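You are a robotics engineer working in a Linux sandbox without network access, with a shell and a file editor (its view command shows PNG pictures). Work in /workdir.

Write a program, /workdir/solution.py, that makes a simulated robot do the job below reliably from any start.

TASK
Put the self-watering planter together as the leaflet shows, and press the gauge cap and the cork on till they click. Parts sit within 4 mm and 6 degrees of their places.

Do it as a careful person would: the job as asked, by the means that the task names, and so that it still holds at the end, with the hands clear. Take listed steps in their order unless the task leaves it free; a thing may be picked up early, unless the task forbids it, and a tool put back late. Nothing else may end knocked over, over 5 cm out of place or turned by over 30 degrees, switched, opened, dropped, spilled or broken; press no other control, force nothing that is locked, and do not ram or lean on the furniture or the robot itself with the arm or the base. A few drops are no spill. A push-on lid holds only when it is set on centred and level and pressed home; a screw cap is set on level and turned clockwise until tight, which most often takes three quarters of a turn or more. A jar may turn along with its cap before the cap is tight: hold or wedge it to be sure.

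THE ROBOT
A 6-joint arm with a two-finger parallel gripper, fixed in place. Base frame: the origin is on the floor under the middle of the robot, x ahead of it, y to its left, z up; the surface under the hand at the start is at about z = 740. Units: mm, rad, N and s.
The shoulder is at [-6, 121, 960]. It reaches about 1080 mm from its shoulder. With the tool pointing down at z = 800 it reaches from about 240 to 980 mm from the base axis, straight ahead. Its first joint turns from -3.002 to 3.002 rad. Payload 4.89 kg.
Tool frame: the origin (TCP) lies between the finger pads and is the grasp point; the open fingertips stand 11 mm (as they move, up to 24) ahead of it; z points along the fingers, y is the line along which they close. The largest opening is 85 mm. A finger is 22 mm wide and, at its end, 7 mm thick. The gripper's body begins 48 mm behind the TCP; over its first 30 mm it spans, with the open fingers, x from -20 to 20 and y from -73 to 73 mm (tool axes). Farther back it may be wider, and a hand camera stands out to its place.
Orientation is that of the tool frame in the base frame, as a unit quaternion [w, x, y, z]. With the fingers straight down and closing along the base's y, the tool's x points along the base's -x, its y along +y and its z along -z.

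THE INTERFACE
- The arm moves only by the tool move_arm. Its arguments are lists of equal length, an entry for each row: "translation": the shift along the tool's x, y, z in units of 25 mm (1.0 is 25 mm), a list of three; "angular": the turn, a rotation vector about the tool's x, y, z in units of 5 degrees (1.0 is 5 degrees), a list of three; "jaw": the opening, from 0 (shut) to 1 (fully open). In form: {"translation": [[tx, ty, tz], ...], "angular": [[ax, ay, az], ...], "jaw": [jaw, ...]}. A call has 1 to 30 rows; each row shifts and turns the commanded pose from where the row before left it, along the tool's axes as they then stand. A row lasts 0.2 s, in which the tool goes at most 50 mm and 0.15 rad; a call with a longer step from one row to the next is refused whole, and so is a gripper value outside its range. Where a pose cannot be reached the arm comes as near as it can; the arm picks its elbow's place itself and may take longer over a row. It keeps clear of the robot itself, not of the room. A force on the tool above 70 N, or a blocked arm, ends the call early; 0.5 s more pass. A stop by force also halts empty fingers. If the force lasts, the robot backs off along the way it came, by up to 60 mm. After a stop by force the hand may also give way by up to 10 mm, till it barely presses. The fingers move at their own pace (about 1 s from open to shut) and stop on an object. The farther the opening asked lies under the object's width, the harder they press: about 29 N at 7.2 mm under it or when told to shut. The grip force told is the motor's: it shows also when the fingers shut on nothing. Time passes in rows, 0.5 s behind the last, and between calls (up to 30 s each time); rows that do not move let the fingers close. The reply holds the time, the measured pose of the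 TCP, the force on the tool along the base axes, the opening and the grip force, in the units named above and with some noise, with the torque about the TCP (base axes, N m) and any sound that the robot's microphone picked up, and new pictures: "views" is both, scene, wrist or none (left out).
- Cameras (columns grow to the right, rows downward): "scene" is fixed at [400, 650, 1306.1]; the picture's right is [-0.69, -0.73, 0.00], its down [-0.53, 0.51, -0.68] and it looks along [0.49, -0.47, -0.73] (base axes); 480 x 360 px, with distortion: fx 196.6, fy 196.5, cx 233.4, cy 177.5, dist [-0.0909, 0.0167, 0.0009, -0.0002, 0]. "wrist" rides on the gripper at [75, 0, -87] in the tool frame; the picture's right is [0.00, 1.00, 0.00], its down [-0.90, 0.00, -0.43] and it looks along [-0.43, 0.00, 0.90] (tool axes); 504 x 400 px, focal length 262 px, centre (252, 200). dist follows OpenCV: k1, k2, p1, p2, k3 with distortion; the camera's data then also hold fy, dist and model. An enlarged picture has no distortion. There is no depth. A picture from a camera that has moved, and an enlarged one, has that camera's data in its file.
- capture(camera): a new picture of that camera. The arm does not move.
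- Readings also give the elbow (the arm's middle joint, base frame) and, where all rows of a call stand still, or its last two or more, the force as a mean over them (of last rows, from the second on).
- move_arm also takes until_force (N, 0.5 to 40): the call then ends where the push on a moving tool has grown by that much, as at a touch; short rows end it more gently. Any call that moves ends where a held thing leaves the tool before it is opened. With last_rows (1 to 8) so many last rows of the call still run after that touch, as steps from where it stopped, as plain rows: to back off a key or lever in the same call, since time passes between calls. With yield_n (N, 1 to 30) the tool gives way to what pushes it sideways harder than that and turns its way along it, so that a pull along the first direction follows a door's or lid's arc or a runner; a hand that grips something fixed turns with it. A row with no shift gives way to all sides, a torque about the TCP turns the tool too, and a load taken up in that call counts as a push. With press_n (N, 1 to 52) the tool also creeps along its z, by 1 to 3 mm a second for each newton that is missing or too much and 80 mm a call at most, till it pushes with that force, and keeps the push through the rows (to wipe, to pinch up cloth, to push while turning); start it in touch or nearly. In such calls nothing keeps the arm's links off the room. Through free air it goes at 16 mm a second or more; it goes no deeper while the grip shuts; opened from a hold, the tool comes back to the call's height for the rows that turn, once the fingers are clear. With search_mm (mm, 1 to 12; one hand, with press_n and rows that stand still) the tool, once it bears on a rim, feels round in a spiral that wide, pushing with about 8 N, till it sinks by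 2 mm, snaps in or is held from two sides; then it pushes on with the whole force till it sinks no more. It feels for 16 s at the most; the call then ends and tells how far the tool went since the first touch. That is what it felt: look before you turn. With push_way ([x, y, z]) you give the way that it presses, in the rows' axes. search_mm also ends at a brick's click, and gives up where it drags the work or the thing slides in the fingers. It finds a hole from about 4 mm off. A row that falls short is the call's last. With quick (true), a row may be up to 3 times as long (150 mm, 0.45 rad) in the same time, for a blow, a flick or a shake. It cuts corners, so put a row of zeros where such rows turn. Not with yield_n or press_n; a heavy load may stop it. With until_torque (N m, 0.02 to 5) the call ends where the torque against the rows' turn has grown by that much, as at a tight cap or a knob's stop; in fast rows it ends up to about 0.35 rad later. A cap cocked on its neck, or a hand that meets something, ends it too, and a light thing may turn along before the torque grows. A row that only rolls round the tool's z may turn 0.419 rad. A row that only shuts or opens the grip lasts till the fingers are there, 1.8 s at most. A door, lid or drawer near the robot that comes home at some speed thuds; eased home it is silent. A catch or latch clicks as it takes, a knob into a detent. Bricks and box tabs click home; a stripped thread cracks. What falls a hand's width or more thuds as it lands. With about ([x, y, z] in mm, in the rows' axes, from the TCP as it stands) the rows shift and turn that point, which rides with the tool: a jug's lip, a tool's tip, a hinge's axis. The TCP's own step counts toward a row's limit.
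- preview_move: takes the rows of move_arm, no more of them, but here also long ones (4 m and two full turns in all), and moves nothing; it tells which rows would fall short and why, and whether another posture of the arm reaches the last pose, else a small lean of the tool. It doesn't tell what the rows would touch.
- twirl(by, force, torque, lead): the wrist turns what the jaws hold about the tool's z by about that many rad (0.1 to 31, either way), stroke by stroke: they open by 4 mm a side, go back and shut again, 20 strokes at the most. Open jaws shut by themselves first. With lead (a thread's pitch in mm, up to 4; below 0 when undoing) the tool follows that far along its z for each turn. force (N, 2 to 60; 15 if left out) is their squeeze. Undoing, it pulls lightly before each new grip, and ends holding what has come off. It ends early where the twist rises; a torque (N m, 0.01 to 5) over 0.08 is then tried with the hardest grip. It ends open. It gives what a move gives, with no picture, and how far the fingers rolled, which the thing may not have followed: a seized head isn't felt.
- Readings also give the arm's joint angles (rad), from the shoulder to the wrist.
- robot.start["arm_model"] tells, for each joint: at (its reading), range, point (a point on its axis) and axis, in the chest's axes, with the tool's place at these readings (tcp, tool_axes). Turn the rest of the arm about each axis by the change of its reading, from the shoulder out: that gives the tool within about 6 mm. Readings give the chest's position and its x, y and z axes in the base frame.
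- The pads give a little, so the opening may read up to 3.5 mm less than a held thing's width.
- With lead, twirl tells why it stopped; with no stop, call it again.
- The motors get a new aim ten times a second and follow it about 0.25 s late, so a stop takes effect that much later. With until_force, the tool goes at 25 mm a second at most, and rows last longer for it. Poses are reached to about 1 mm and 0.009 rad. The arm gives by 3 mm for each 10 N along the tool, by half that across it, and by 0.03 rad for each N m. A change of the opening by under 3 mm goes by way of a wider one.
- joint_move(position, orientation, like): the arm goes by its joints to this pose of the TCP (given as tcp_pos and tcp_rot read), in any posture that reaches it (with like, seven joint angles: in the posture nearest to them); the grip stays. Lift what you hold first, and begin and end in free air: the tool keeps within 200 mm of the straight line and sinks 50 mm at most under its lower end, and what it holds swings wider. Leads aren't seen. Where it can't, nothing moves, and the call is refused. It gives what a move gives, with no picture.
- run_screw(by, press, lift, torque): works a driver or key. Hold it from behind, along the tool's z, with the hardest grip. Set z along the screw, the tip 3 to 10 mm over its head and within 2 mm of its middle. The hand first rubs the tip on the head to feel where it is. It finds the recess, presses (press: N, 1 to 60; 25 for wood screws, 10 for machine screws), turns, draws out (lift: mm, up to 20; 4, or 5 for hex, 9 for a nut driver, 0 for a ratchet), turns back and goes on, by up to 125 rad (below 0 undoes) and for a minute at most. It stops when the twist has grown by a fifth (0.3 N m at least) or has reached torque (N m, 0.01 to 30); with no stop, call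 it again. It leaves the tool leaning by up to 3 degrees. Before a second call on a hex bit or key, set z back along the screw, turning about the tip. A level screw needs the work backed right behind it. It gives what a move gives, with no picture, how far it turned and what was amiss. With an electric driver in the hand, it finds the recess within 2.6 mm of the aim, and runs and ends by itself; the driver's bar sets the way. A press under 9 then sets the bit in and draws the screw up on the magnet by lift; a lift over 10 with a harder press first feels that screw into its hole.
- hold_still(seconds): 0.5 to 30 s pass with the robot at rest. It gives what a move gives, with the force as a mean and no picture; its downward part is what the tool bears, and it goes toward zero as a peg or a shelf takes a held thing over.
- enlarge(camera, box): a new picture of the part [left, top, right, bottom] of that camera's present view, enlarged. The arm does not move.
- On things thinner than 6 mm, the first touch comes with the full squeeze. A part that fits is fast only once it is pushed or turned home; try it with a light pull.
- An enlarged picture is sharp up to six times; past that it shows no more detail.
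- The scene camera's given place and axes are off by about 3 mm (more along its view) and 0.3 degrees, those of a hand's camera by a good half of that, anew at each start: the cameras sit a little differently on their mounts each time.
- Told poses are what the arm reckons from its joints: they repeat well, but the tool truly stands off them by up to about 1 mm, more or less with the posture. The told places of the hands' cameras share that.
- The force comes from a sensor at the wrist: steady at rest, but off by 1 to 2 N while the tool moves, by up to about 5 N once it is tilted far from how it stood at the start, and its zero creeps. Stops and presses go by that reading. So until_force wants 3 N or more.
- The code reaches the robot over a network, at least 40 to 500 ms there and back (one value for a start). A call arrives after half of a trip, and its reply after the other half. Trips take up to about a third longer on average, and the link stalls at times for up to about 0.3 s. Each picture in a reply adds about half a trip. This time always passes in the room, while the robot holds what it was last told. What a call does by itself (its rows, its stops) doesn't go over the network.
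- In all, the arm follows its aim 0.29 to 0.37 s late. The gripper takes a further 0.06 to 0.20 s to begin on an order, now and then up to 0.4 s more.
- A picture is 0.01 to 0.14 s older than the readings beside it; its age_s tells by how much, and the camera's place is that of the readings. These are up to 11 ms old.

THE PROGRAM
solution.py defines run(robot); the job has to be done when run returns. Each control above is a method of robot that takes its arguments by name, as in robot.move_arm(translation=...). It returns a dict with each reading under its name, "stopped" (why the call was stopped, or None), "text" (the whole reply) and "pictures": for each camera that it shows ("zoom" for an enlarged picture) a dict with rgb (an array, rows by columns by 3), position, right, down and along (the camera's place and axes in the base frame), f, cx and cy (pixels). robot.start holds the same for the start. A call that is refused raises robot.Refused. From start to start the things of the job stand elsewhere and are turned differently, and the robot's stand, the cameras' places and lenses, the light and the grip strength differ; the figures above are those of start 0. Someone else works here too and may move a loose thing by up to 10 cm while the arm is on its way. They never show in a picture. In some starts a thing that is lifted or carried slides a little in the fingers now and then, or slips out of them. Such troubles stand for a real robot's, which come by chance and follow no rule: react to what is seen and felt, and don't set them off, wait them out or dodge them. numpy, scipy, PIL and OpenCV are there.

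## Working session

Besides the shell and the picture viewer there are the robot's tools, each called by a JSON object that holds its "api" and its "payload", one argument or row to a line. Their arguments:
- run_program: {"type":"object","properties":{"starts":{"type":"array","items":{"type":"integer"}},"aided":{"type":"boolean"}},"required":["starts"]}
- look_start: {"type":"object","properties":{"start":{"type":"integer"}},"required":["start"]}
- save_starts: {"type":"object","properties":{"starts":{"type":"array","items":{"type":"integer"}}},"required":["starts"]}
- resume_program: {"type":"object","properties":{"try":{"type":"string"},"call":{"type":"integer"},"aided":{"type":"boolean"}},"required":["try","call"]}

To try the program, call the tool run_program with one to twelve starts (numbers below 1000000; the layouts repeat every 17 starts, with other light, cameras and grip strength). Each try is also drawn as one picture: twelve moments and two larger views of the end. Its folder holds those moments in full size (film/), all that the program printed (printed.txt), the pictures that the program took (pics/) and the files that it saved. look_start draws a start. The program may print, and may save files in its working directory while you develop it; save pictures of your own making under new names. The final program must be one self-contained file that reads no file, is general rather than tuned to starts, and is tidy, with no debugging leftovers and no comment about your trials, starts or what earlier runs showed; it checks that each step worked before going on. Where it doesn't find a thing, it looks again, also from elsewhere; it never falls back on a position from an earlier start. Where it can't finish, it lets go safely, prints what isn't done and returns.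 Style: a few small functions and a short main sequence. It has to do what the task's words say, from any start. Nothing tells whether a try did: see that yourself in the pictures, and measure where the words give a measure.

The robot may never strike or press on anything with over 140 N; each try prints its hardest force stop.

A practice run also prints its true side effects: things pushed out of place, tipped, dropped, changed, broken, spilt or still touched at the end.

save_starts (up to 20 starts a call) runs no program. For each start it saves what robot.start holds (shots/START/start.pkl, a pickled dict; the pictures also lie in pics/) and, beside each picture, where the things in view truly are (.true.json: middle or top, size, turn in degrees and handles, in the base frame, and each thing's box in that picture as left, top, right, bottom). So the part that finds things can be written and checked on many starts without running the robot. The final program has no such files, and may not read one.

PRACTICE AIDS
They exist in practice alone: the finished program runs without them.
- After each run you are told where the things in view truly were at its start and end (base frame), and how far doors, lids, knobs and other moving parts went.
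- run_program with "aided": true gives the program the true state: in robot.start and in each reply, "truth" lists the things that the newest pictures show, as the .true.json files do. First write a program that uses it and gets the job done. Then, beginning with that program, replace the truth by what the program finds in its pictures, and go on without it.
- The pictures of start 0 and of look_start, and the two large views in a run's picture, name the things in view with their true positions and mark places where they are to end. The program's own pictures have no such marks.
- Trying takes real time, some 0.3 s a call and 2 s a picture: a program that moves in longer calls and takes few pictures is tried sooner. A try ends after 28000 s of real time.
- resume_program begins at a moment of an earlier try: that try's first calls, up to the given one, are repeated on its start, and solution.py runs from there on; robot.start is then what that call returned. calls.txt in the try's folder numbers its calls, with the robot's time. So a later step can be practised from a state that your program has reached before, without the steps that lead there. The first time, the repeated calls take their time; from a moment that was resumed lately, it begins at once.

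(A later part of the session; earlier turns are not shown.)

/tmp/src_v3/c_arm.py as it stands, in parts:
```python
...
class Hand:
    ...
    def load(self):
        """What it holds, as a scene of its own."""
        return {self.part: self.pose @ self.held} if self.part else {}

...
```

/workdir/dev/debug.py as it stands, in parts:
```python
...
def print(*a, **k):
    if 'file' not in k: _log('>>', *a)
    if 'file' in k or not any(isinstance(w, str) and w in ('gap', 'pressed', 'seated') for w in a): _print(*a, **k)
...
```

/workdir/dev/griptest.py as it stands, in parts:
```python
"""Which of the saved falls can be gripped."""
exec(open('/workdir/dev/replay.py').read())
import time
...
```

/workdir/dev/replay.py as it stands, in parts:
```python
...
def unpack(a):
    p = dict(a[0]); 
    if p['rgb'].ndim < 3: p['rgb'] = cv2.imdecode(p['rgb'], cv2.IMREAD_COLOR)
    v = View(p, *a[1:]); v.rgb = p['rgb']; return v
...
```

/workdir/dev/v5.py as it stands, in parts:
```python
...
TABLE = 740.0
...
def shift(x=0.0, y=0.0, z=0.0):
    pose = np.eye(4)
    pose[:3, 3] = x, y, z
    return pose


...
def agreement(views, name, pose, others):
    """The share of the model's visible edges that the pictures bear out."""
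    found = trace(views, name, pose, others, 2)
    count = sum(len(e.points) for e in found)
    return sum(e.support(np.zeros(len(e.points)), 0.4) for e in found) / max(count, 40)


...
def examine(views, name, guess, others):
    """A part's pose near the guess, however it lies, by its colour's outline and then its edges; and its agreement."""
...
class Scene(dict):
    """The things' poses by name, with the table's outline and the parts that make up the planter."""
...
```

{"api": "run_program", "payload": {
  "starts": [110,111,112,113,114,115,116,117,118,119,120,121]
}}

```text
start 110: the program ran to its end; ended at 545 s after 217 calls; force stops 0; side effects: none; picture: runs/037_start110/film.png
truly, at the start (base frame, mm): clay wick middle [498.0, 693.0, 758.0], turned 141.0 degrees; bamboo cover middle [420.0, 309.0, 758.0], turned -118.0 degrees; green potted succulent middle [839.0, -56.0, 795.0], turned 16.0 degrees; orange potted succulent middle [421.0, -14.0, 782.0], turned 154.0 degrees; blue potted succulent middle [451.0, 90.0, 789.0], turned 19.0 degrees; gauge tube middle [770.0, 365.0, 788.0], turned -16.0 degrees; red float middle [620.0, -11.0, 803.0], turned -94.0 degrees; gauge cap middle [735.0, 563.0, 765.0], turned -171.0 degrees; filler cork middle [674.0, 509.0, 755.0], turned 168.0 degrees; gauge holder middle [623.0, 21.0, 758.0], turned -94.0 degrees
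truly, at the end (base frame, mm): bamboo cover middle [669.0, 300.0, 827.0], turned -90.0 degrees; green potted succulent middle [670.0, 408.0, 840.0], turned 61.0 degrees; orange potted succulent middle [670.0, 340.0, 827.0], turned -162.0 degrees; blue potted succulent middle [670.0, 272.0, 834.0], turned 64.0 degrees; gauge tube middle [670.0, 173.0, 805.0], turned 29.0 degrees; red float middle [670.0, 172.0, 818.0], turned -49.0 degrees; gauge cap middle [670.0, 173.0, 871.0], turned -126.0 degrees; filler cork middle [669.0, 217.0, 846.0], turned -43.0 degrees; ceramic trough middle [670.0, 300.0, 777.0], turned -90.0 degrees; gauge holder middle [623.0, 21.0, 758.0], turned -94.0 degrees; planter leaflet middle [911.0, 435.0, 873.0], turned -90.0 degrees
wick: the fingers missed it

start 111: the program ran to its end; ended at 427 s after 192 calls; force stops 0; side effects: none; picture: runs/037_start111/film.png
truly, at the start (base frame, mm): clay wick middle [719.0, 647.0, 758.0], turned -87.0 degrees; bamboo cover middle [510.0, 271.0, 758.0], turned 146.0 degrees; green potted succulent middle [895.0, -89.0, 795.0], turned 35.0 degrees; orange potted succulent middle [538.0, -13.0, 782.0], turned 38.0 degrees; blue potted succulent middle [765.0, -133.0, 789.0], turned 52.0 degrees; gauge tube middle [869.0, 106.0, 788.0], turned -38.0 degrees; red float middle [777.0, -25.0, 803.0], turned -99.0 degrees; gauge cap middle [587.0, 435.0, 765.0], turned 62.0 degrees; filler cork middle [814.0, 448.0, 755.0], turned 104.0 degrees
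truly, at the end (base frame, mm): bamboo cover middle [771.0, 251.0, 827.0], turned -90.0 degrees; green potted succulent middle [771.0, 358.0, 840.0], turned 80.0 degrees; orange potted succulent middle [771.0, 290.0, 827.0], turned 83.0 degrees; blue potted succulent middle [771.0, 222.0, 834.0], turned 96.0 degrees; gauge tube middle [771.0, 123.0, 805.0], turned 7.0 degrees; red float middle [772.0, 122.0, 818.0], turned -55.0 degrees; gauge cap middle [771.0, 123.0, 871.0], turned 107.0 degrees; filler cork middle [771.0, 168.0, 846.0], turned -92.0 degrees; ceramic trough middle [770.0, 250.0, 777.0], turned -90.0 degrees; gauge holder middle [783.0, 6.0, 758.0], turned -99.0 degrees; planter leaflet middle [960.0, 379.0, 873.0], turned -88.0 degrees

start 112: the program ran to its end; ended at 413 s after 195 calls; force stops 0; side effects: none; picture: runs/037_start112/film.png
truly, at the start (base frame, mm): clay wick middle [737.0, 499.0, 758.0], turned 30.0 degrees; bamboo cover middle [500.0, 170.0, 758.0], turned -28.0 degrees; green potted succulent middle [878.0, 152.0, 795.0], turned 82.0 degrees; orange potted succulent middle [661.0, -114.0, 782.0], turned 126.0 degrees; blue potted succulent middle [874.0, -187.0, 789.0], turned -118.0 degrees; gauge tube middle [606.0, 20.0, 788.0], turned -168.0 degrees; red float middle [839.0, -63.0, 803.0], turned -94.0 degrees; gauge cap middle [566.0, 472.0, 765.0], turned -91.0 degrees; filler cork middle [863.0, 397.0, 755.0], turned -78.0 degrees
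truly, at the end (base frame, mm): bamboo cover middle [770.0, 200.0, 827.0], turned -90.0 degrees; green potted succulent middle [770.0, 308.0, 840.0], turned 142.0 degrees; orange potted succulent middle [770.0, 240.0, 827.0], turned 171.0 degrees; blue potted succulent middle [771.0, 172.0, 834.0], turned -73.0 degrees; gauge tube middle [769.0, 72.0, 805.0], turned -126.0 degrees; red float middle [769.0, 72.0, 818.0], turned -50.0 degrees; gauge cap middle [769.0, 72.0, 871.0], turned -46.0 degrees; filler cork middle [770.0, 117.0, 846.0], turned -5.0 degrees; ceramic trough middle [770.0, 200.0, 777.0], turned -90.0 degrees; gauge holder middle [841.0, -31.0, 758.0], turned -94.0 degrees; planter leaflet middle [1044.0, 218.0, 873.0], turned -87.0 degrees

start 113: the program ran to its end; ended at 671 s after 286 calls; force stops 0; side effects: none; picture: runs/037_start113/film.png
truly, at the start (base frame, mm): clay wick middle [622.0, 606.0, 758.0], turned 9.0 degrees; bamboo cover middle [474.0, 392.0, 758.0], turned 179.0 degrees; green potted succulent middle [472.0, 167.0, 795.0], turned -7.0 degrees; orange potted succulent middle [558.0, 205.0, 782.0], turned 27.0 degrees; blue potted succulent middle [533.0, -4.0, 789.0], turned -151.0 degrees; gauge tube middle [738.0, -126.0, 788.0], turned -40.0 degrees; red float middle [806.0, -9.0, 803.0], turned -88.0 degrees; gauge cap middle [818.0, 338.0, 765.0], turned -127.0 degrees; filler cork middle [826.0, 521.0, 755.0], turned -157.0 degrees
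truly, at the end (base frame, mm): bamboo cover middle [720.0, 300.0, 827.0], turned -90.0 degrees; green potted succulent middle [720.0, 409.0, 840.0], turned 38.0 degrees; orange potted succulent middle [720.0, 340.0, 827.0], turned 72.0 degrees; blue potted succulent middle [720.0, 271.0, 834.0], turned -169.0 degrees; gauge tube middle [720.0, 172.0, 805.0], turned 15.0 degrees; red float middle [720.0, 172.0, 818.0], turned -43.0 degrees; gauge cap middle [720.0, 172.0, 871.0], turned -7.0 degrees; filler cork middle [720.0, 217.0, 846.0], turned -81.0 degrees; ceramic trough middle [720.0, 300.0, 777.0], turned -90.0 degrees; gauge holder middle [806.0, 23.0, 758.0], turned -88.0 degrees; planter leaflet middle [968.0, 417.0, 873.0], turned -90.0 degrees
wick: it slipped out of the fingers
blue: it slipped out of the fingers

start 114: the program ran to its end; ended at 407 s after 193 calls; force stops 0; side effects: none; picture: runs/037_start114/film.png
truly, at the start (base frame, mm): clay wick middle [634.0, 560.0, 758.0], turned -88.0 degrees; bamboo cover middle [494.0, 276.0, 758.0], turned -85.0 degrees; green potted succulent middle [625.0, 54.0, 795.0], turned 85.0 degrees; orange potted succulent middle [871.0, 175.0, 782.0], turned -78.0 degrees; blue potted succulent middle [766.0, 62.0, 789.0], turned -121.0 degrees; gauge tube middle [739.0, -84.0, 788.0], turned 35.0 degrees; gauge cap middle [859.0, 519.0, 765.0], turned -33.0 degrees; filler cork middle [547.0, 611.0, 755.0], turned 55.0 degrees; ceramic trough middle [770.0, 300.0, 777.0], turned -90.0 degrees
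truly, at the end (base frame, mm): bamboo cover middle [770.0, 300.0, 827.0], turned -90.0 degrees; green potted succulent middle [771.0, 408.0, 840.0], turned 129.0 degrees; orange potted succulent middle [770.0, 341.0, 827.0], turned -3.0 degrees; blue potted succulent middle [770.0, 273.0, 834.0], turned -76.0 degrees; gauge tube middle [770.0, 173.0, 805.0], turned 80.0 degrees; red float middle [770.0, 172.0, 818.0], turned -39.0 degrees; gauge cap middle [770.0, 173.0, 871.0], turned 42.0 degrees; filler cork middle [770.0, 217.0, 846.0], turned 99.0 degrees; ceramic trough middle [770.0, 300.0, 777.0], turned -90.0 degrees; gauge holder middle [905.0, 48.0, 758.0], turned -84.0 degrees; planter leaflet middle [1033.0, 414.0, 873.0], turned -88.0 degrees

start 115: the program ran to its end; ended at 234 s after 106 calls; force stops 0; side effects: none; picture: runs/037_start115/film.png
truly, at the start (base frame, mm): clay wick middle [614.0, 526.0, 758.0], turned 91.0 degrees; bamboo cover middle [477.0, 186.0, 758.0], turned -119.0 degrees; green potted succulent middle [667.0, -13.0, 795.0], turned -77.0 degrees; orange potted succulent middle [915.0, 63.0, 782.0], turned -152.0 degrees; blue potted succulent middle [570.0, -166.0, 789.0], turned 81.0 degrees; gauge tube middle [821.0, 317.0, 788.0], turned 53.0 degrees; red float middle [795.0, -22.0, 803.0], turned -93.0 degrees; gauge cap middle [789.0, 462.0, 765.0], turned 65.0 degrees; filler cork middle [810.0, 542.0, 755.0], turned -112.0 degrees; ceramic trough middle [720.0, 250.0, 777.0], turned -90.0 degrees; gauge holder middle [797.0, 10.0, 758.0], turned -93.0 degrees
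truly, at the end (base frame, mm): bamboo cover middle [720.0, 251.0, 827.0], turned -90.0 degrees; green potted succulent middle [720.0, 359.0, 840.0], turned -32.0 degrees; orange potted succulent middle [720.0, 291.0, 827.0], turned -103.0 degrees; blue potted succulent middle [573.0, -159.0, 789.0], turned 73.0 degrees; gauge tube middle [821.0, 317.0, 788.0], turned 53.0 degrees; red float middle [795.0, -22.0, 803.0], turned -93.0 degrees; gauge cap middle [789.0, 462.0, 765.0], turned 65.0 degrees; filler cork middle [810.0, 542.0, 755.0], turned -112.0 degrees; gauge holder middle [797.0, 10.0, 758.0], turned -93.0 degrees
blue: it slipped out of the fingers
Stopped: the arm met something (stopped in row 3: the held thing left the tool; the commanded pose is now the measured one). Not done: blue, tube, float, cap, cork.

start 116: the program ran to its end; ended at 533 s after 230 calls; force stops 0; side effects: none; picture: runs/037_start116/film.png
truly, at the start (base frame, mm): clay wick middle [612.0, 626.0, 758.0], turned 6.0 degrees; bamboo cover middle [630.0, 195.0, 758.0], turned -73.0 degrees; green potted succulent middle [782.0, -40.0, 795.0], turned 122.0 degrees; orange potted succulent middle [547.0, -49.0, 782.0], turned 28.0 degrees; blue potted succulent middle [723.0, -136.0, 789.0], turned -24.0 degrees; gauge tube middle [916.0, 0.0, 788.0], turned 166.0 degrees; red float middle [1005.0, 4.0, 803.0], turned -85.0 degrees; gauge cap middle [696.0, 524.0, 765.0], turned 74.0 degrees; filler cork middle [689.0, 458.0, 755.0], turned 104.0 degrees
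truly, at the end (base frame, mm): bamboo cover middle [820.0, 200.0, 827.0], turned -90.0 degrees; green potted succulent middle [821.0, 309.0, 840.0], turned 167.0 degrees; orange potted succulent middle [821.0, 240.0, 827.0], turned 73.0 degrees; blue potted succulent middle [821.0, 172.0, 834.0], turned 20.0 degrees; gauge tube middle [820.0, 73.0, 805.0], turned -150.0 degrees; red float middle [821.0, 72.0, 818.0], turned -26.0 degrees; gauge cap middle [820.0, 73.0, 871.0], turned 118.0 degrees; filler cork middle [820.0, 117.0, 846.0], turned 149.0 degrees; ceramic trough middle [820.0, 200.0, 777.0], turned -90.0 degrees; gauge holder middle [1003.0, 35.0, 758.0], turned -85.0 degrees; planter leaflet middle [1070.0, 361.0, 873.0], turned -97.0 degrees
wick: the fingers missed it

start 117: the program ran to its end; ended at 472 s after 196 calls; force stops 0; side effects: none; picture: runs/037_start117/film.png
truly, at the start (base frame, mm): clay wick middle [404.0, 328.0, 758.0], turned -139.0 degrees; bamboo cover middle [567.0, 174.0, 758.0], turned -90.0 degrees; green potted succulent middle [706.0, -149.0, 795.0], turned -71.0 degrees; orange potted succulent middle [822.0, 133.0, 782.0], turned 82.0 degrees; blue potted succulent middle [707.0, -43.0, 789.0], turned -101.0 degrees; gauge tube middle [629.0, -37.0, 788.0], turned 22.0 degrees; red float middle [867.0, -77.0, 803.0], turned -96.0 degrees; gauge cap middle [668.0, 641.0, 765.0], turned 75.0 degrees; filler cork middle [614.0, 553.0, 755.0], turned 24.0 degrees
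truly, at the end (base frame, mm): bamboo cover middle [720.0, 200.0, 827.0], turned -90.0 degrees; green potted succulent middle [721.0, 308.0, 840.0], turned -26.0 degrees; orange potted succulent middle [721.0, 240.0, 827.0], turned 157.0 degrees; blue potted succulent middle [721.0, 172.0, 834.0], turned -57.0 degrees; gauge tube middle [720.0, 73.0, 805.0], turned 67.0 degrees; red float middle [720.0, 72.0, 818.0], turned -52.0 degrees; gauge cap middle [720.0, 73.0, 871.0], turned 120.0 degrees; filler cork middle [720.0, 117.0, 845.0], turned 69.0 degrees; ceramic trough middle [720.0, 200.0, 777.0], turned -90.0 degrees; gauge holder middle [871.0, -45.0, 758.0], turned -96.0 degrees; planter leaflet middle [987.0, 262.0, 873.0], turned -86.0 degrees

start 118: the program ran to its end; ended at 501 s after 222 calls; force stops 0; side effects: none; picture: runs/037_start118/film.png
truly, at the start (base frame, mm): clay wick middle [707.0, 653.0, 758.0], turned -23.0 degrees; bamboo cover middle [503.0, 148.0, 758.0], turned -98.0 degrees; green potted succulent middle [873.0, -20.0, 795.0], turned 81.0 degrees; orange potted succulent middle [798.0, -141.0, 782.0], turned 3.0 degrees; blue potted succulent middle [630.0, -19.0, 789.0], turned -88.0 degrees; gauge tube middle [765.0, 263.0, 788.0], turned 99.0 degrees; red float middle [767.0, 11.0, 803.0], turned -90.0 degrees; gauge cap middle [759.0, 325.0, 765.0], turned -145.0 degrees; filler cork middle [732.0, 536.0, 755.0], turned 63.0 degrees; ceramic trough middle [670.0, 200.0, 777.0], turned -90.0 degrees; gauge holder middle [767.0, 43.0, 758.0], turned -90.0 degrees
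truly, at the end (base frame, mm): bamboo cover middle [670.0, 200.0, 827.0], turned -90.0 degrees; green potted succulent middle [670.0, 308.0, 840.0], turned 126.0 degrees; orange potted succulent middle [670.0, 240.0, 827.0], turned 48.0 degrees; blue potted succulent middle [670.0, 172.0, 834.0], turned -43.0 degrees; gauge tube middle [670.0, 71.0, 805.0], turned 162.0 degrees; red float middle [669.0, 71.0, 818.0], turned -45.0 degrees; gauge cap middle [670.0, 71.0, 871.0], turned 138.0 degrees; filler cork middle [670.0, 117.0, 845.0], turned 115.0 degrees; ceramic trough middle [670.0, 200.0, 777.0], turned -90.0 degrees; gauge holder middle [767.0, 43.0, 758.0], turned -90.0 degrees; planter leaflet middle [955.0, 283.0, 873.0], turned -90.0 degrees
cork: the fingers missed it

start 119: the program ran to its end; ended at 424 s after 194 calls; force stops 0; side effects: none; picture: runs/037_start119/film.png
truly, at the start (base frame, mm): clay wick middle [615.0, 543.0, 758.0], turned -33.0 degrees; bamboo cover middle [635.0, 297.0, 758.0], turned -92.0 degrees; green potted succulent middle [504.0, -18.0, 795.0], turned 106.0 degrees; orange potted succulent middle [460.0, 153.0, 782.0], turned -141.0 degrees; blue potted succulent middle [728.0, -102.0, 789.0], turned 107.0 degrees; gauge tube middle [576.0, 21.0, 788.0], turned 140.0 degrees; red float middle [909.0, 50.0, 803.0], turned -128.0 degrees; gauge cap middle [860.0, 397.0, 765.0], turned -57.0 degrees; filler cork middle [827.0, 568.0, 755.0], turned -174.0 degrees
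truly, at the end (base frame, mm): bamboo cover middle [770.0, 300.0, 827.0], turned -90.0 degrees; green potted succulent middle [770.0, 408.0, 840.0], turned 150.0 degrees; orange potted succulent middle [770.0, 340.0, 827.0], turned -96.0 degrees; blue potted succulent middle [770.0, 271.0, 834.0], turned 152.0 degrees; gauge tube middle [769.0, 172.0, 805.0], turned -174.0 degrees; red float middle [769.0, 171.0, 818.0], turned -83.0 degrees; gauge cap middle [769.0, 172.0, 871.0], turned -147.0 degrees; filler cork middle [770.0, 217.0, 846.0], turned -114.0 degrees; ceramic trough middle [770.0, 300.0, 777.0], turned -90.0 degrees; gauge holder middle [929.0, 75.0, 758.0], turned -128.0 degrees; planter leaflet middle [1034.0, 422.0, 873.0], turned -86.0 degrees

start 120: the program ran to its end; ended at 526 s after 218 calls; force stops 0; side effects: none; picture: runs/037_start120/film.png
truly, at the start (base frame, mm): clay wick middle [752.0, 491.0, 758.0], turned -1.0 degrees; bamboo cover middle [455.0, 297.0, 758.0], turned -108.0 degrees; green potted succulent middle [546.0, -103.0, 795.0], turned -87.0 degrees; orange potted succulent middle [779.0, -172.0, 782.0], turned -114.0 degrees; blue potted succulent middle [610.0, 207.0, 789.0], turned 42.0 degrees; gauge tube middle [764.0, -9.0, 788.0], turned -166.0 degrees; red float middle [691.0, -73.0, 803.0], turned -93.0 degrees; gauge cap middle [616.0, 371.0, 765.0], turned 123.0 degrees; filler cork middle [710.0, 606.0, 755.0], turned -68.0 degrees; ceramic trough middle [720.0, 200.0, 777.0], turned -90.0 degrees; gauge holder middle [694.0, -41.0, 758.0], turned -93.0 degrees
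truly, at the end (base frame, mm): bamboo cover middle [720.0, 200.0, 827.0], turned -90.0 degrees; green potted succulent middle [720.0, 308.0, 840.0], turned -42.0 degrees; orange potted succulent middle [721.0, 240.0, 827.0], turned -70.0 degrees; blue potted succulent middle [720.0, 173.0, 834.0], turned 88.0 degrees; gauge tube middle [720.0, 73.0, 805.0], turned -122.0 degrees; red float middle [720.0, 73.0, 818.0], turned -50.0 degrees; gauge cap middle [720.0, 73.0, 871.0], turned -165.0 degrees; filler cork middle [720.0, 117.0, 846.0], turned -23.0 degrees; ceramic trough middle [720.0, 200.0, 777.0], turned -90.0 degrees; gauge holder middle [694.0, -41.0, 758.0], turned -93.0 degrees; planter leaflet middle [971.0, 382.0, 873.0], turned -90.0 degrees
blue: it is no longer where it was

start 121: the program ran to its end; ended at 982 s after 210 calls; force stops 0; side effects: none; picture: runs/037_start121/film.png
truly, at the start (base frame, mm): clay wick middle [803.0, 567.0, 758.0], turned -24.0 degrees; bamboo cover middle [406.0, 208.0, 758.0], turned 8.0 degrees; green potted succulent middle [565.0, 11.0, 795.0], turned 129.0 degrees; orange potted succulent middle [643.0, -129.0, 782.0], turned -16.0 degrees; blue potted succulent middle [442.0, 24.0, 789.0], turned -96.0 degrees; gauge tube middle [539.0, -189.0, 788.0], turned 42.0 degrees; red float middle [771.0, -144.0, 803.0], turned -88.0 degrees; gauge cap middle [566.0, 331.0, 765.0], turned -83.0 degrees; filler cork middle [679.0, 351.0, 755.0], turned 163.0 degrees
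truly, at the end (base frame, mm): clay wick middle [671.0, 189.0, 765.0], turned 90.0 degrees; bamboo cover middle [657.0, 150.0, 831.0], turned -92.0 degrees; green potted succulent middle [565.0, 11.0, 795.0], turned 129.0 degrees; orange potted succulent middle [643.0, -129.0, 782.0], turned -16.0 degrees; blue potted succulent middle [442.0, 24.0, 789.0], turned -96.0 degrees; gauge tube middle [539.0, -189.0, 788.0], turned 42.0 degrees; red float middle [771.0, -144.0, 803.0], turned -88.0 degrees; gauge cap middle [566.0, 331.0, 765.0], turned -83.0 degrees; filler cork middle [679.0, 351.0, 755.0], turned 163.0 degrees; gauge holder middle [771.0, -112.0, 758.0], turned -88.0 degrees; planter leaflet middle [899.0, 234.0, 873.0], turned -88.0 degrees; ceramic trough middle [670.0, 150.0, 777.0], turned -90.0 degrees
cover: it slipped out of the fingers
cover: it slipped out of the fingers
cover: there was no room to take it
cover: there was no room to take it
cover: there was no room to take it
cover: there was no room to take it
cover: there was no room to take it
cover: there was no room to take it
cover: there was no room to take it
Stopped: the cover could not be put in. Not done: cover, green, orange, blue, tube, float, cap, cork.
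```

```bash
cd /workdir; ls runs/037_start115; tail -22 runs/037_start115/calls.txt | cut -c1-330; echo; cat runs/037_start121/calls.txt | cut -c1-200 | sed -n 40,125p
```

```text
calls.txt
film
film.png
pics
printed.txt
solution.py
85 194.7 s move_arm
86 194.8 s enlarge
87 197.1 s move_arm
88 197.2 s enlarge
89 199.5 s move_arm
90 206.3 s move_arm
91 207.6 s move_arm
92 209.7 s move_arm
93 211.2 s move_arm
94 211.3 s enlarge
95 215.4 s move_arm
96 215.5 s enlarge
97 220.4 s move_arm
98 220.5 s enlarge
99 221.9 s move_arm
100 224.6 s move_arm
101 227.0 s move_arm
102 229.0 s move_arm
103 230.2 s move_arm
104 231.9 s move_arm
105 233.0 s move_arm
106 234.1 s move_arm

40 106.5 s enlarge
41 110.7 s move_arm
42 110.9 s enlarge
43 116.0 s move_arm
44 116.2 s enlarge
45 118.2 s move_arm
46 121.0 s move_arm
47 123.0 s move_arm
48 124.9 s move_arm
49 128.4 s move_arm
50 130.5 s move_arm
51 131.7 s move_arm
52 134.9 s move_arm
53 136.2 s move_arm
54 136.3 s enlarge
55 140.2 s move_arm
56 140.3 s enlarge
57 143.5 s move_arm
58 143.7 s enlarge
59 147.7 s move_arm
60 147.8 s enlarge
61 179.9 s move_arm
62 180.1 s enlarge
63 184.3 s move_arm
64 184.5 s enlarge
65 188.6 s move_arm
66 188.8 s enlarge
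67 223.7 s move_arm
68 224.0 s enlarge
69 225.8 s move_arm
70 228.4 s move_arm
71 230.3 s move_arm
72 232.1 s move_arm
73 235.6 s move_arm
74 235.8 s enlarge
75 238.7 s move_arm
76 241.1 s move_arm
77 245.6 s move_arm
78 245.8 s enlarge
79 249.6 s move_arm
80 249.7 s enlarge
81 252.9 s move_arm
82 253.1 s enlarge
83 257.1 s move_arm
84 257.3 s enlarge
85 291.8 s move_arm
86 293.1 s move_arm
87 293.2 s enlarge
88 297.4 s move_arm
89 297.6 s enlarge
90 301.8 s move_arm
91 302.0 s enlarge
92 334.1 s move_arm
93 338.8 s move_arm
94 339.0 s enlarge
95 342.8 s move_arm
96 343.0 s enlarge
97 346.2 s move_arm
98 346.3 s enlarge
99 350.3 s move_arm
100 350.5 s enlarge
101 383.7 s move_arm
102 383.9 s enlarge
103 388.1 s move_arm
104 388.2 s enlarge
105 392.4 s move_arm
106 392.6 s enlarge
107 424.7 s move_arm
108 429.4 s move_arm
109 430.7 s move_arm
110 431.9 s move_arm
111 432.1 s enlarge
112 435.9 s move_arm
113 437.1 s move_arm
114 437.3 s enlarge
115 440.4 s move_arm
116 440.6 s enlarge
117 444.6 s move_arm
118 444.8 s enlarge
119 479.7 s move_arm
120 479.9 s enlarge
121 484.0 s move_arm
122 484.2 s enlarge
123 488.4 s move_arm
124 488.6 s enlarge
125 520.7 s move_arm
```

View /workdir/runs/037_start121/film.png

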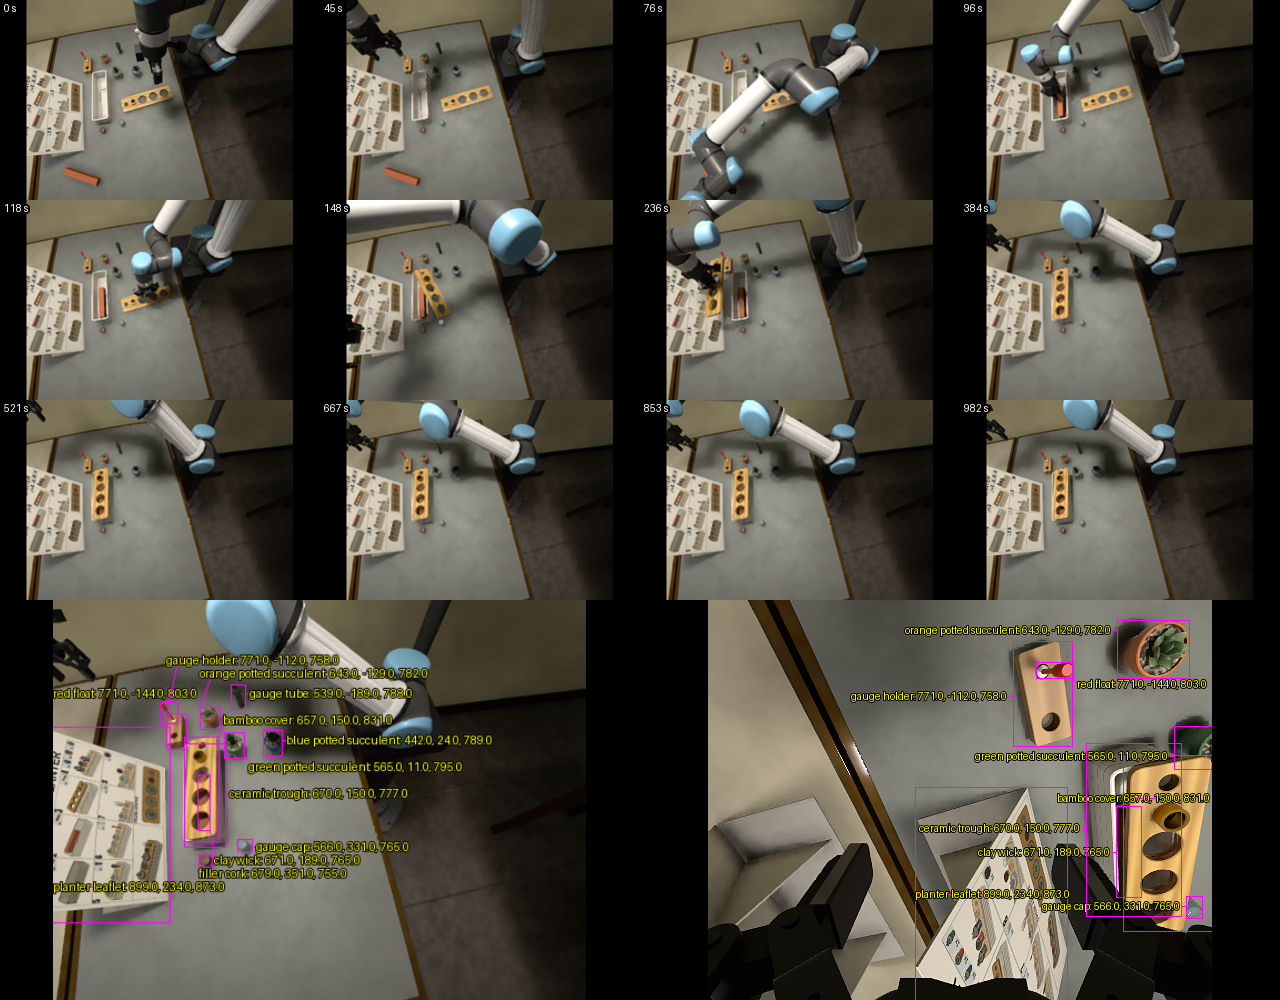

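```bash
cd /workdir && cat > solution.py <<'EOF'
def run(robot):
    print(robot.start["text"][:900])
    print([ (t['name'], t['centre'], t.get('tilt')) for t in robot.start.get('truth', []) if 'blue' in t['name']])
    r = robot.move_arm(translation=[[0,0,0]]*3, angular=[[0,0,0]]*3, jaw=[0]*3, views="both")
    print(r["text"][:900])
    print([ (t['name'], t['centre'], t.get('tilt')) for t in r.get('truth', []) if 'blue' in t['name']])
EOF
```

```text
(no output)
```

{"api": "resume_program", "payload": {
  "try": "037_start115",
  "call": 104,
  "aided": true
}}

```text
start 115: the program ran to its end; ended at 233 s after 1 calls; force stops 0; side effects: none; picture: runs/038_start115/film.png
truly, at the start (base frame, mm): clay wick middle [614.0, 526.0, 758.0], turned 91.0 degrees; bamboo cover middle [477.0, 186.0, 758.0], turned -119.0 degrees; green potted succulent middle [667.0, -13.0, 795.0], turned -77.0 degrees; orange potted succulent middle [915.0, 63.0, 782.0], turned -152.0 degrees; blue potted succulent middle [570.0, -166.0, 789.0], turned 81.0 degrees; gauge tube middle [821.0, 317.0, 788.0], turned 53.0 degrees; red float middle [795.0, -22.0, 803.0], turned -93.0 degrees; gauge cap middle [789.0, 462.0, 765.0], turned 65.0 degrees; filler cork middle [810.0, 542.0, 755.0], turned -112.0 degrees; ceramic trough middle [720.0, 250.0, 777.0], turned -90.0 degrees; gauge holder middle [797.0, 10.0, 758.0], turned -93.0 degrees
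truly, at the end (base frame, mm): bamboo cover middle [720.0, 251.0, 827.0], turned -90.0 degrees; green potted succulent middle [720.0, 359.0, 840.0], turned -32.0 degrees; orange potted succulent middle [720.0, 291.0, 827.0], turned -103.0 degrees; blue potted succulent middle [573.0, -159.0, 789.0], turned 73.0 degrees; gauge tube middle [821.0, 317.0, 788.0], turned 53.0 degrees; red float middle [795.0, -22.0, 803.0], turned -93.0 degrees; gauge cap middle [789.0, 462.0, 765.0], turned 65.0 degrees; filler cork middle [810.0, 542.0, 755.0], turned -112.0 degrees; gauge holder middle [797.0, 10.0, 758.0], turned -93.0 degrees
clock: 231.9
tcp_pos: [570.5, -165.0, 1048.5]
tcp_rot: [0.0, -0.383, 0.924, -0.003]
wrist_force: [-0.5, -0.9, -0.4]
torque: [0.13, -0.04, -0.01]
width: 0.0
grip_force: 31.3
joint angles: [-0.564, 0.089, 0.0, 1.723, 1.817, 1.574, -1.349]
elbow: [96.0, -13.9, 1383.1]
joints allow a turn about the tool's z of: [4.363, -1.571]
chest position: [-0.0, 0.1, 960.0]
chest axes: [[1.0, 0.0, 0.0], [0.0, 1.0, 0.0], [0.0, 0.0, 1.0]]
[('blue potted succulent', [573.0, -159.0, 789.0], 0)]
clock: 233.2
tcp_pos: [570.6, -165.1, 1048.4]
tcp_rot: [0.0, -0.383, 0.924, -0.003]
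wrist_force: [-0.8, -0.8, -0.5]
mean force: [-0.63, -0.75, -0.23]
torque: [0.11, -0.09, 0.0]
width: 0.0
grip_force: 31.6
joint angles: [-0.564, 0.089, 0.0, 1.721, 1.817, 1.574, -1.349]
elbow: [96.0, -13.9, 1383.1]
joints allow a turn about the tool's z of: [4.363, -1.571]
chest position: [-0.0, 0.1, 960.0]
chest axes: [[1.0, 0.0, 0.0], [0.0, 1.0, 0.0], [0.0, 0.0, 1.0]]
[('blue potted succulent', [573.0, -159.0, 789.0], 0)]
```

```bash
cd /workdir && for s in 63 64; do grep -n -B9 "fingers missed" runs/036_start$s/log.txt | cut -c1-220; echo; done; for s in 110 116 118; do echo $s; sed -n '22,36p' runs/037_start$s/calls.txt | tr '\n' ';'; done
```

```text
67-[48 144s]    examine wick [677. 336. 763.] 1 0.83 10.0s
68-[48 144s] >> located wick [678. 339. 764.] lean 0 truth [677.0, 339.0, 758.0] 0
69-[49 163s]       mv 30  [676.0, 373.5, 901.1] F [-1.6, -0.2, -0.8] w 38.4   
70-[50 164s]       mv 3  [676.2, 373.8, 868.4] F [-0.6, 0.2, -0.3] w 38.4   
71-[51 164s] fit011 track wick a=0.81 at [677.7 339.2 740. ] yaw -87.3 d [-1.5  0.3  0. ] [ 0.  0. -0.] err [0.69 0.18] dz 1.0
72-[52 166s]       mv 2  [676.8, 375.5, 838.6] F [-1.2, -0.2, 0.2] w 38.4   
73-[53 169s]       mv 10 {'until_force': 6} [676.7, 375.6, 797.6] F [-1.3, -0.5, 0.6] w 38.4  stopped in row 10: the force on the tool changed by as much as was asked; the commanded po 
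74-[54 170s]       mv 2  [676.7, 375.6, 797.6] F [-1.1, -0.2, 0.5] w 38.4   
75-[55 172s]       mv 7  [676.4, 375.6, 872.1] F [-1.3, 0.0, 0.3] w 38.4   
76:[55 172s] >> wick: the fingers missed it

266-[180 673s]    examine wick [626. 158. 764.] 1 0.88 9.8s
267-[180 673s] >> located wick [626. 158. 764.] lean 0 truth [626.0, 159.0, 758.0] 0
268-[181 692s]       mv 30  [626.0, 197.0, 868.6] F [-0.5, 2.0, 0.3] w 38.3   
269-[182 693s]       mv 1  [625.8, 196.9, 868.8] F [-1.1, 1.4, 0.1] w 38.3   
270-[183 693s] fit029 track wick a=0.83 at [625.8 160.3 740. ] yaw 90.6 d [ 0.4 -0.   0. ] [ 0.   0.  -0.1] err [-0.22  1.31] dz 1.0
271-[184 694s]       mv 2  [625.9, 196.9, 838.6] F [-0.9, 0.7, 0.3] w 38.3   
272-[185 697s]       mv 10 {'until_force': 6} [626.2, 196.9, 798.4] F [-2.7, 1.3, 0.9] w 38.0  stopped in row 10: the force on the tool changed by as much as was asked; the commanded po 
273-[186 699s]       mv 2  [626.2, 196.9, 798.7] F [-1.4, 1.3, 0.5] w 38.3   
274-[187 701s]       mv 7  [625.4, 196.7, 873.3] F [-0.6, 0.5, 0.1] w 38.3   
275:[187 701s] >> wick: the fingers missed it
--
297-[202 762s]    examine wick [626. 158. 764.] 1 0.87 10.1s
298-[202 762s] >> located wick [626. 158. 764.] lean 0 truth [626.0, 159.0, 758.0] 0
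299-[203 781s]       mv 30  [625.5, 197.6, 868.9] F [-0.2, 0.9, 0.7] w 38.3   
300-[204 782s]       mv 1  [625.4, 197.5, 868.9] F [-0.2, 1.3, 0.4] w 38.3   
301-[205 782s] fit033 track wick a=0.82 at [625.7 160.2 740. ] yaw 90.6 d [0.5 0.1 0. ] [ 0.  0. -0.] err [-0.33  1.19] dz 1.0
302-[206 784s]       mv 2  [625.6, 197.4, 838.0] F [-0.3, 1.0, 0.8] w 38.3   
303-[207 786s]       mv 9 {'until_force': 6} [626.0, 197.6, 798.1] F [-2.3, 1.2, 0.7] w 38.3  stopped in row 9: the force on the tool changed by as much as was asked; the commanded pos 
304-[208 788s]       mv 2  [626.1, 197.6, 798.3] F [-1.4, 1.4, 0.5] w 38.3   
305-[209 790s]       mv 7  [625.2, 197.0, 873.0] F [-0.5, 0.8, 0.2] w 38.3   
306:[209 790s] >> wick: the fingers missed it
--
691-[500 1586s] >> located cork [852. 286. 751.] lean 179 truth [852.0, 286.0, 754.0] 180
692-[501 1605s]       mv 12  [854.1, 274.1, 842.5] F [0.4, 1.1, 0.5] w 51.3   
693-[502 1605s] fit089 track cork a=0.70 at [851.8 286.1 767.4] yaw -0.0 d [-0.1  0.   0. ] [-0. -0.  0.] err [0.07 0.08] dz -1.9
694-[503 1607s]    truth leaflet [969.0, 363.0, 873.0] -> [972.0, 363.0, 873.0] -93.0 0 [740.0, 1005.0]
695-[503 1607s]       mv 2  [854.1, 274.1, 813.2] F [-1.0, 1.4, 3.2] w 50.8   
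696-[504 1608s]    truth leaflet [972.0, 363.0, 873.0] -> [977.0, 364.0, 873.0] -92.0 0 [740.0, 1005.0]
697-[504 1608s]       mv 10 {'until_force': 6} [854.7, 274.4, 808.0] F [0.7, 1.2, 0.4] w 51.3  stopped in row 3: the force on the tool changed by as much as was asked; the commanded pos 
698-[505 1609s]       mv 2  [854.7, 274.4, 808.3] F [0.8, 1.5, 0.7] w 51.3   
699-[506 1612s]       mv 7  [854.5, 274.4, 883.4] F [-0.3, 1.3, 0.2] w 51.3   
700:[506 1612s] >> cork: the fingers missed it

110
22 72.2 s enlarge;23 72.9 s enlarge;24 76.8 s move_arm;25 77.0 s enlarge;26 78.6 s move_arm;27 81.5 s move_arm;28 83.5 s move_arm;29 85.6 s move_arm;30 87.9 s move_arm;31 90.4 s move_arm;32 91.7 s move_arm;33 94.6 s move_arm;34 94.8 s enlarge;35 98.6 s move_arm;36 98.9 s enlarge;116
22 67.0 s enlarge;23 71.1 s move_arm;24 72.3 s move_arm;25 72.4 s enlarge;26 73.9 s move_arm;27 76.7 s move_arm;28 78.7 s move_arm;29 80.7 s move_arm;30 82.8 s move_arm;31 85.2 s move_arm;32 88.4 s move_arm;33 88.6 s enlarge;34 92.3 s move_arm;35 93.5 s move_arm;36 93.7 s enlarge;118
22 63.9 s enlarge;23 67.8 s move_arm;24 67.9 s enlarge;25 69.3 s move_arm;26 72.0 s move_arm;27 73.9 s move_arm;28 75.7 s move_arm;29 80.7 s move_arm;30 80.8 s enlarge;31 83.2 s move_arm;32 83.3 s enlarge;33 85.6 s move_arm;34 92.4 s move_arm;35 96.3 s move_arm;36 97.9 s move_arm;
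```

```bash
cd /workdir && cat > solution.py <<'EOF'
def run(robot):
    print(robot.start["tcp_pos"], robot.start["width"], robot.start["stopped"])
    r = robot.move_arm(translation=[[0,0,0]], angular=[[0,0,0]], jaw=[robot.start["width"] / 85], views="both")
    print([(t['name'], t['centre'], t.get('yaw')) for t in r.get('truth', []) if 'wick' in t['name'] or 'cork' in t['name']])
EOF
sed -n '168,204p' runs/037_start118/calls.txt | tr '\n' ';'
```

```text
168 367.8 s move_arm;169 370.6 s move_arm;170 373.3 s move_arm;171 375.7 s move_arm;172 377.5 s move_arm;173 378.6 s move_arm;174 380.4 s move_arm;175 380.5 s enlarge;176 384.5 s move_arm;177 384.6 s enlarge;178 389.5 s move_arm;179 389.5 s enlarge;180 390.9 s move_arm;181 393.4 s move_arm;182 395.4 s move_arm;183 397.4 s move_arm;184 399.6 s move_arm;185 402.1 s move_arm;186 403.3 s move_arm;187 407.1 s move_arm;188 407.2 s enlarge;189 410.9 s move_arm;190 411.0 s enlarge;191 414.1 s move_arm;192 414.1 s enlarge;193 418.0 s move_arm;194 418.1 s enlarge;195 441.1 s move_arm;196 441.1 s enlarge;197 445.2 s move_arm;198 445.2 s enlarge;199 449.3 s move_arm;200 449.4 s enlarge;201 464.4 s move_arm;202 464.5 s enlarge;203 465.8 s move_arm;204 468.6 s move_arm;
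```

{"api": "resume_program", "payload": {
  "try": "037_start110",
  "call": 28,
  "aided": true
}}

```text
start 110: the program ran to its end; ended at 85 s after 1 calls; force stops 0; side effects: none; picture: runs/039_start110/film.png
truly, at the start (base frame, mm): clay wick middle [498.0, 693.0, 758.0], turned 141.0 degrees; bamboo cover middle [420.0, 309.0, 758.0], turned -118.0 degrees; green potted succulent middle [839.0, -56.0, 795.0], turned 16.0 degrees; orange potted succulent middle [421.0, -14.0, 782.0], turned 154.0 degrees; blue potted succulent middle [451.0, 90.0, 789.0], turned 19.0 degrees; gauge tube middle [770.0, 365.0, 788.0], turned -16.0 degrees; red float middle [620.0, -11.0, 803.0], turned -94.0 degrees; gauge cap middle [735.0, 563.0, 765.0], turned -171.0 degrees; filler cork middle [674.0, 509.0, 755.0], turned 168.0 degrees; gauge holder middle [623.0, 21.0, 758.0], turned -94.0 degrees
truly, at the end (base frame, mm): clay wick middle [499.0, 785.0, 758.0], turned 142.0 degrees; bamboo cover middle [420.0, 309.0, 758.0], turned -118.0 degrees; green potted succulent middle [839.0, -56.0, 795.0], turned 16.0 degrees; orange potted succulent middle [421.0, -14.0, 782.0], turned 154.0 degrees; blue potted succulent middle [451.0, 90.0, 789.0], turned 19.0 degrees; gauge tube middle [770.0, 365.0, 788.0], turned -16.0 degrees; red float middle [620.0, -11.0, 803.0], turned -94.0 degrees; gauge cap middle [735.0, 563.0, 765.0], turned -171.0 degrees; filler cork middle [674.0, 509.0, 755.0], turned 168.0 degrees; ceramic trough middle [670.0, 300.0, 777.0], turned -90.0 degrees
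[490.7, 700.1, 791.2] 0.0 None
[('clay wick', [499.0, 785.0, 758.0], 142.0), ('filler cork', [674.0, 509.0, 755.0], 168.0)]
```

{"api": "resume_program", "payload": {
  "try": "037_start116",
  "call": 28,
  "aided": true
}}

```text
start 116: the program ran to its end; ended at 80 s after 1 calls; force stops 0; side effects: none; picture: runs/040_start116/film.png
truly, at the start (base frame, mm): clay wick middle [612.0, 626.0, 758.0], turned 6.0 degrees; bamboo cover middle [630.0, 195.0, 758.0], turned -73.0 degrees; green potted succulent middle [782.0, -40.0, 795.0], turned 122.0 degrees; orange potted succulent middle [547.0, -49.0, 782.0], turned 28.0 degrees; blue potted succulent middle [723.0, -136.0, 789.0], turned -24.0 degrees; gauge tube middle [916.0, 0.0, 788.0], turned 166.0 degrees; red float middle [1005.0, 4.0, 803.0], turned -85.0 degrees; gauge cap middle [696.0, 524.0, 765.0], turned 74.0 degrees; filler cork middle [689.0, 458.0, 755.0], turned 104.0 degrees
truly, at the end (base frame, mm): clay wick middle [589.0, 695.0, 758.0], turned 2.0 degrees; bamboo cover middle [630.0, 195.0, 758.0], turned -73.0 degrees; gauge tube middle [916.0, 0.0, 788.0], turned 166.0 degrees; red float middle [1005.0, 4.0, 803.0], turned -85.0 degrees; gauge cap middle [696.0, 524.0, 765.0], turned 74.0 degrees; filler cork middle [689.0, 458.0, 755.0], turned 104.0 degrees
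[601.3, 625.5, 790.8] 0.0 None
[('clay wick', [589.0, 695.0, 758.0], 2.0), ('filler cork', [689.0, 458.0, 755.0], 104.0)]
```

```bash
cd /workdir && cp dev/v5.py solution.py && cat > dev/evid.py <<'EOF'
"""Features of true and false finds of inspect: python3 dev/evid.py part-of-2"""
exec(open('/workdir/dev/replay.py').read())
files = [f for f in sorted(glob.glob('/workdir/runs/03[56]_*/r[0-9]*.pkl'))]
k = 0; seen = {}
for f in files:
    d = pickle.load(open(f, 'rb'))
    if len(d['views']) != 3: continue
    key = (f.split('/')[-2], d['name']); seen[key] = seen.get(key, 0) + 1
    if seen[key] > 3 and not (d['name'] == 'cover' and seen[key] > 8): continue
    k += 1
    if k % 2 != int(sys.argv[1]): continue
    views = [unpack(a) for a in d['views']]; name = d['name']; scene = Scene(d['others'], d['table']); plain = d['out']
    guess = plain if plain is not None else shift(*d['area'].mean(0), TABLE)
    pose, share = examine(views, name, guess, scene)
    if plain is not None and (ps := agreement(views, name, plain, scene)) > share - 0.08: pose, share = plain, ps
    pickle.dump((pose, share), open(f.replace('.pkl', '.found'), 'wb'))
    print(f, flush=True)
EOF
(OMP_NUM_THREADS=1 python3 dev/evid.py 0 > /tmp/v0.txt 2>&1 & OMP_NUM_THREADS=1 python3 dev/evid.py 1 > /tmp/v1.txt 2>&1; wait); wc -l /tmp/v0.txt /tmp/v1.txt
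```

```text
  39 /tmp/v0.txt
  40 /tmp/v1.txt
  79 total
```

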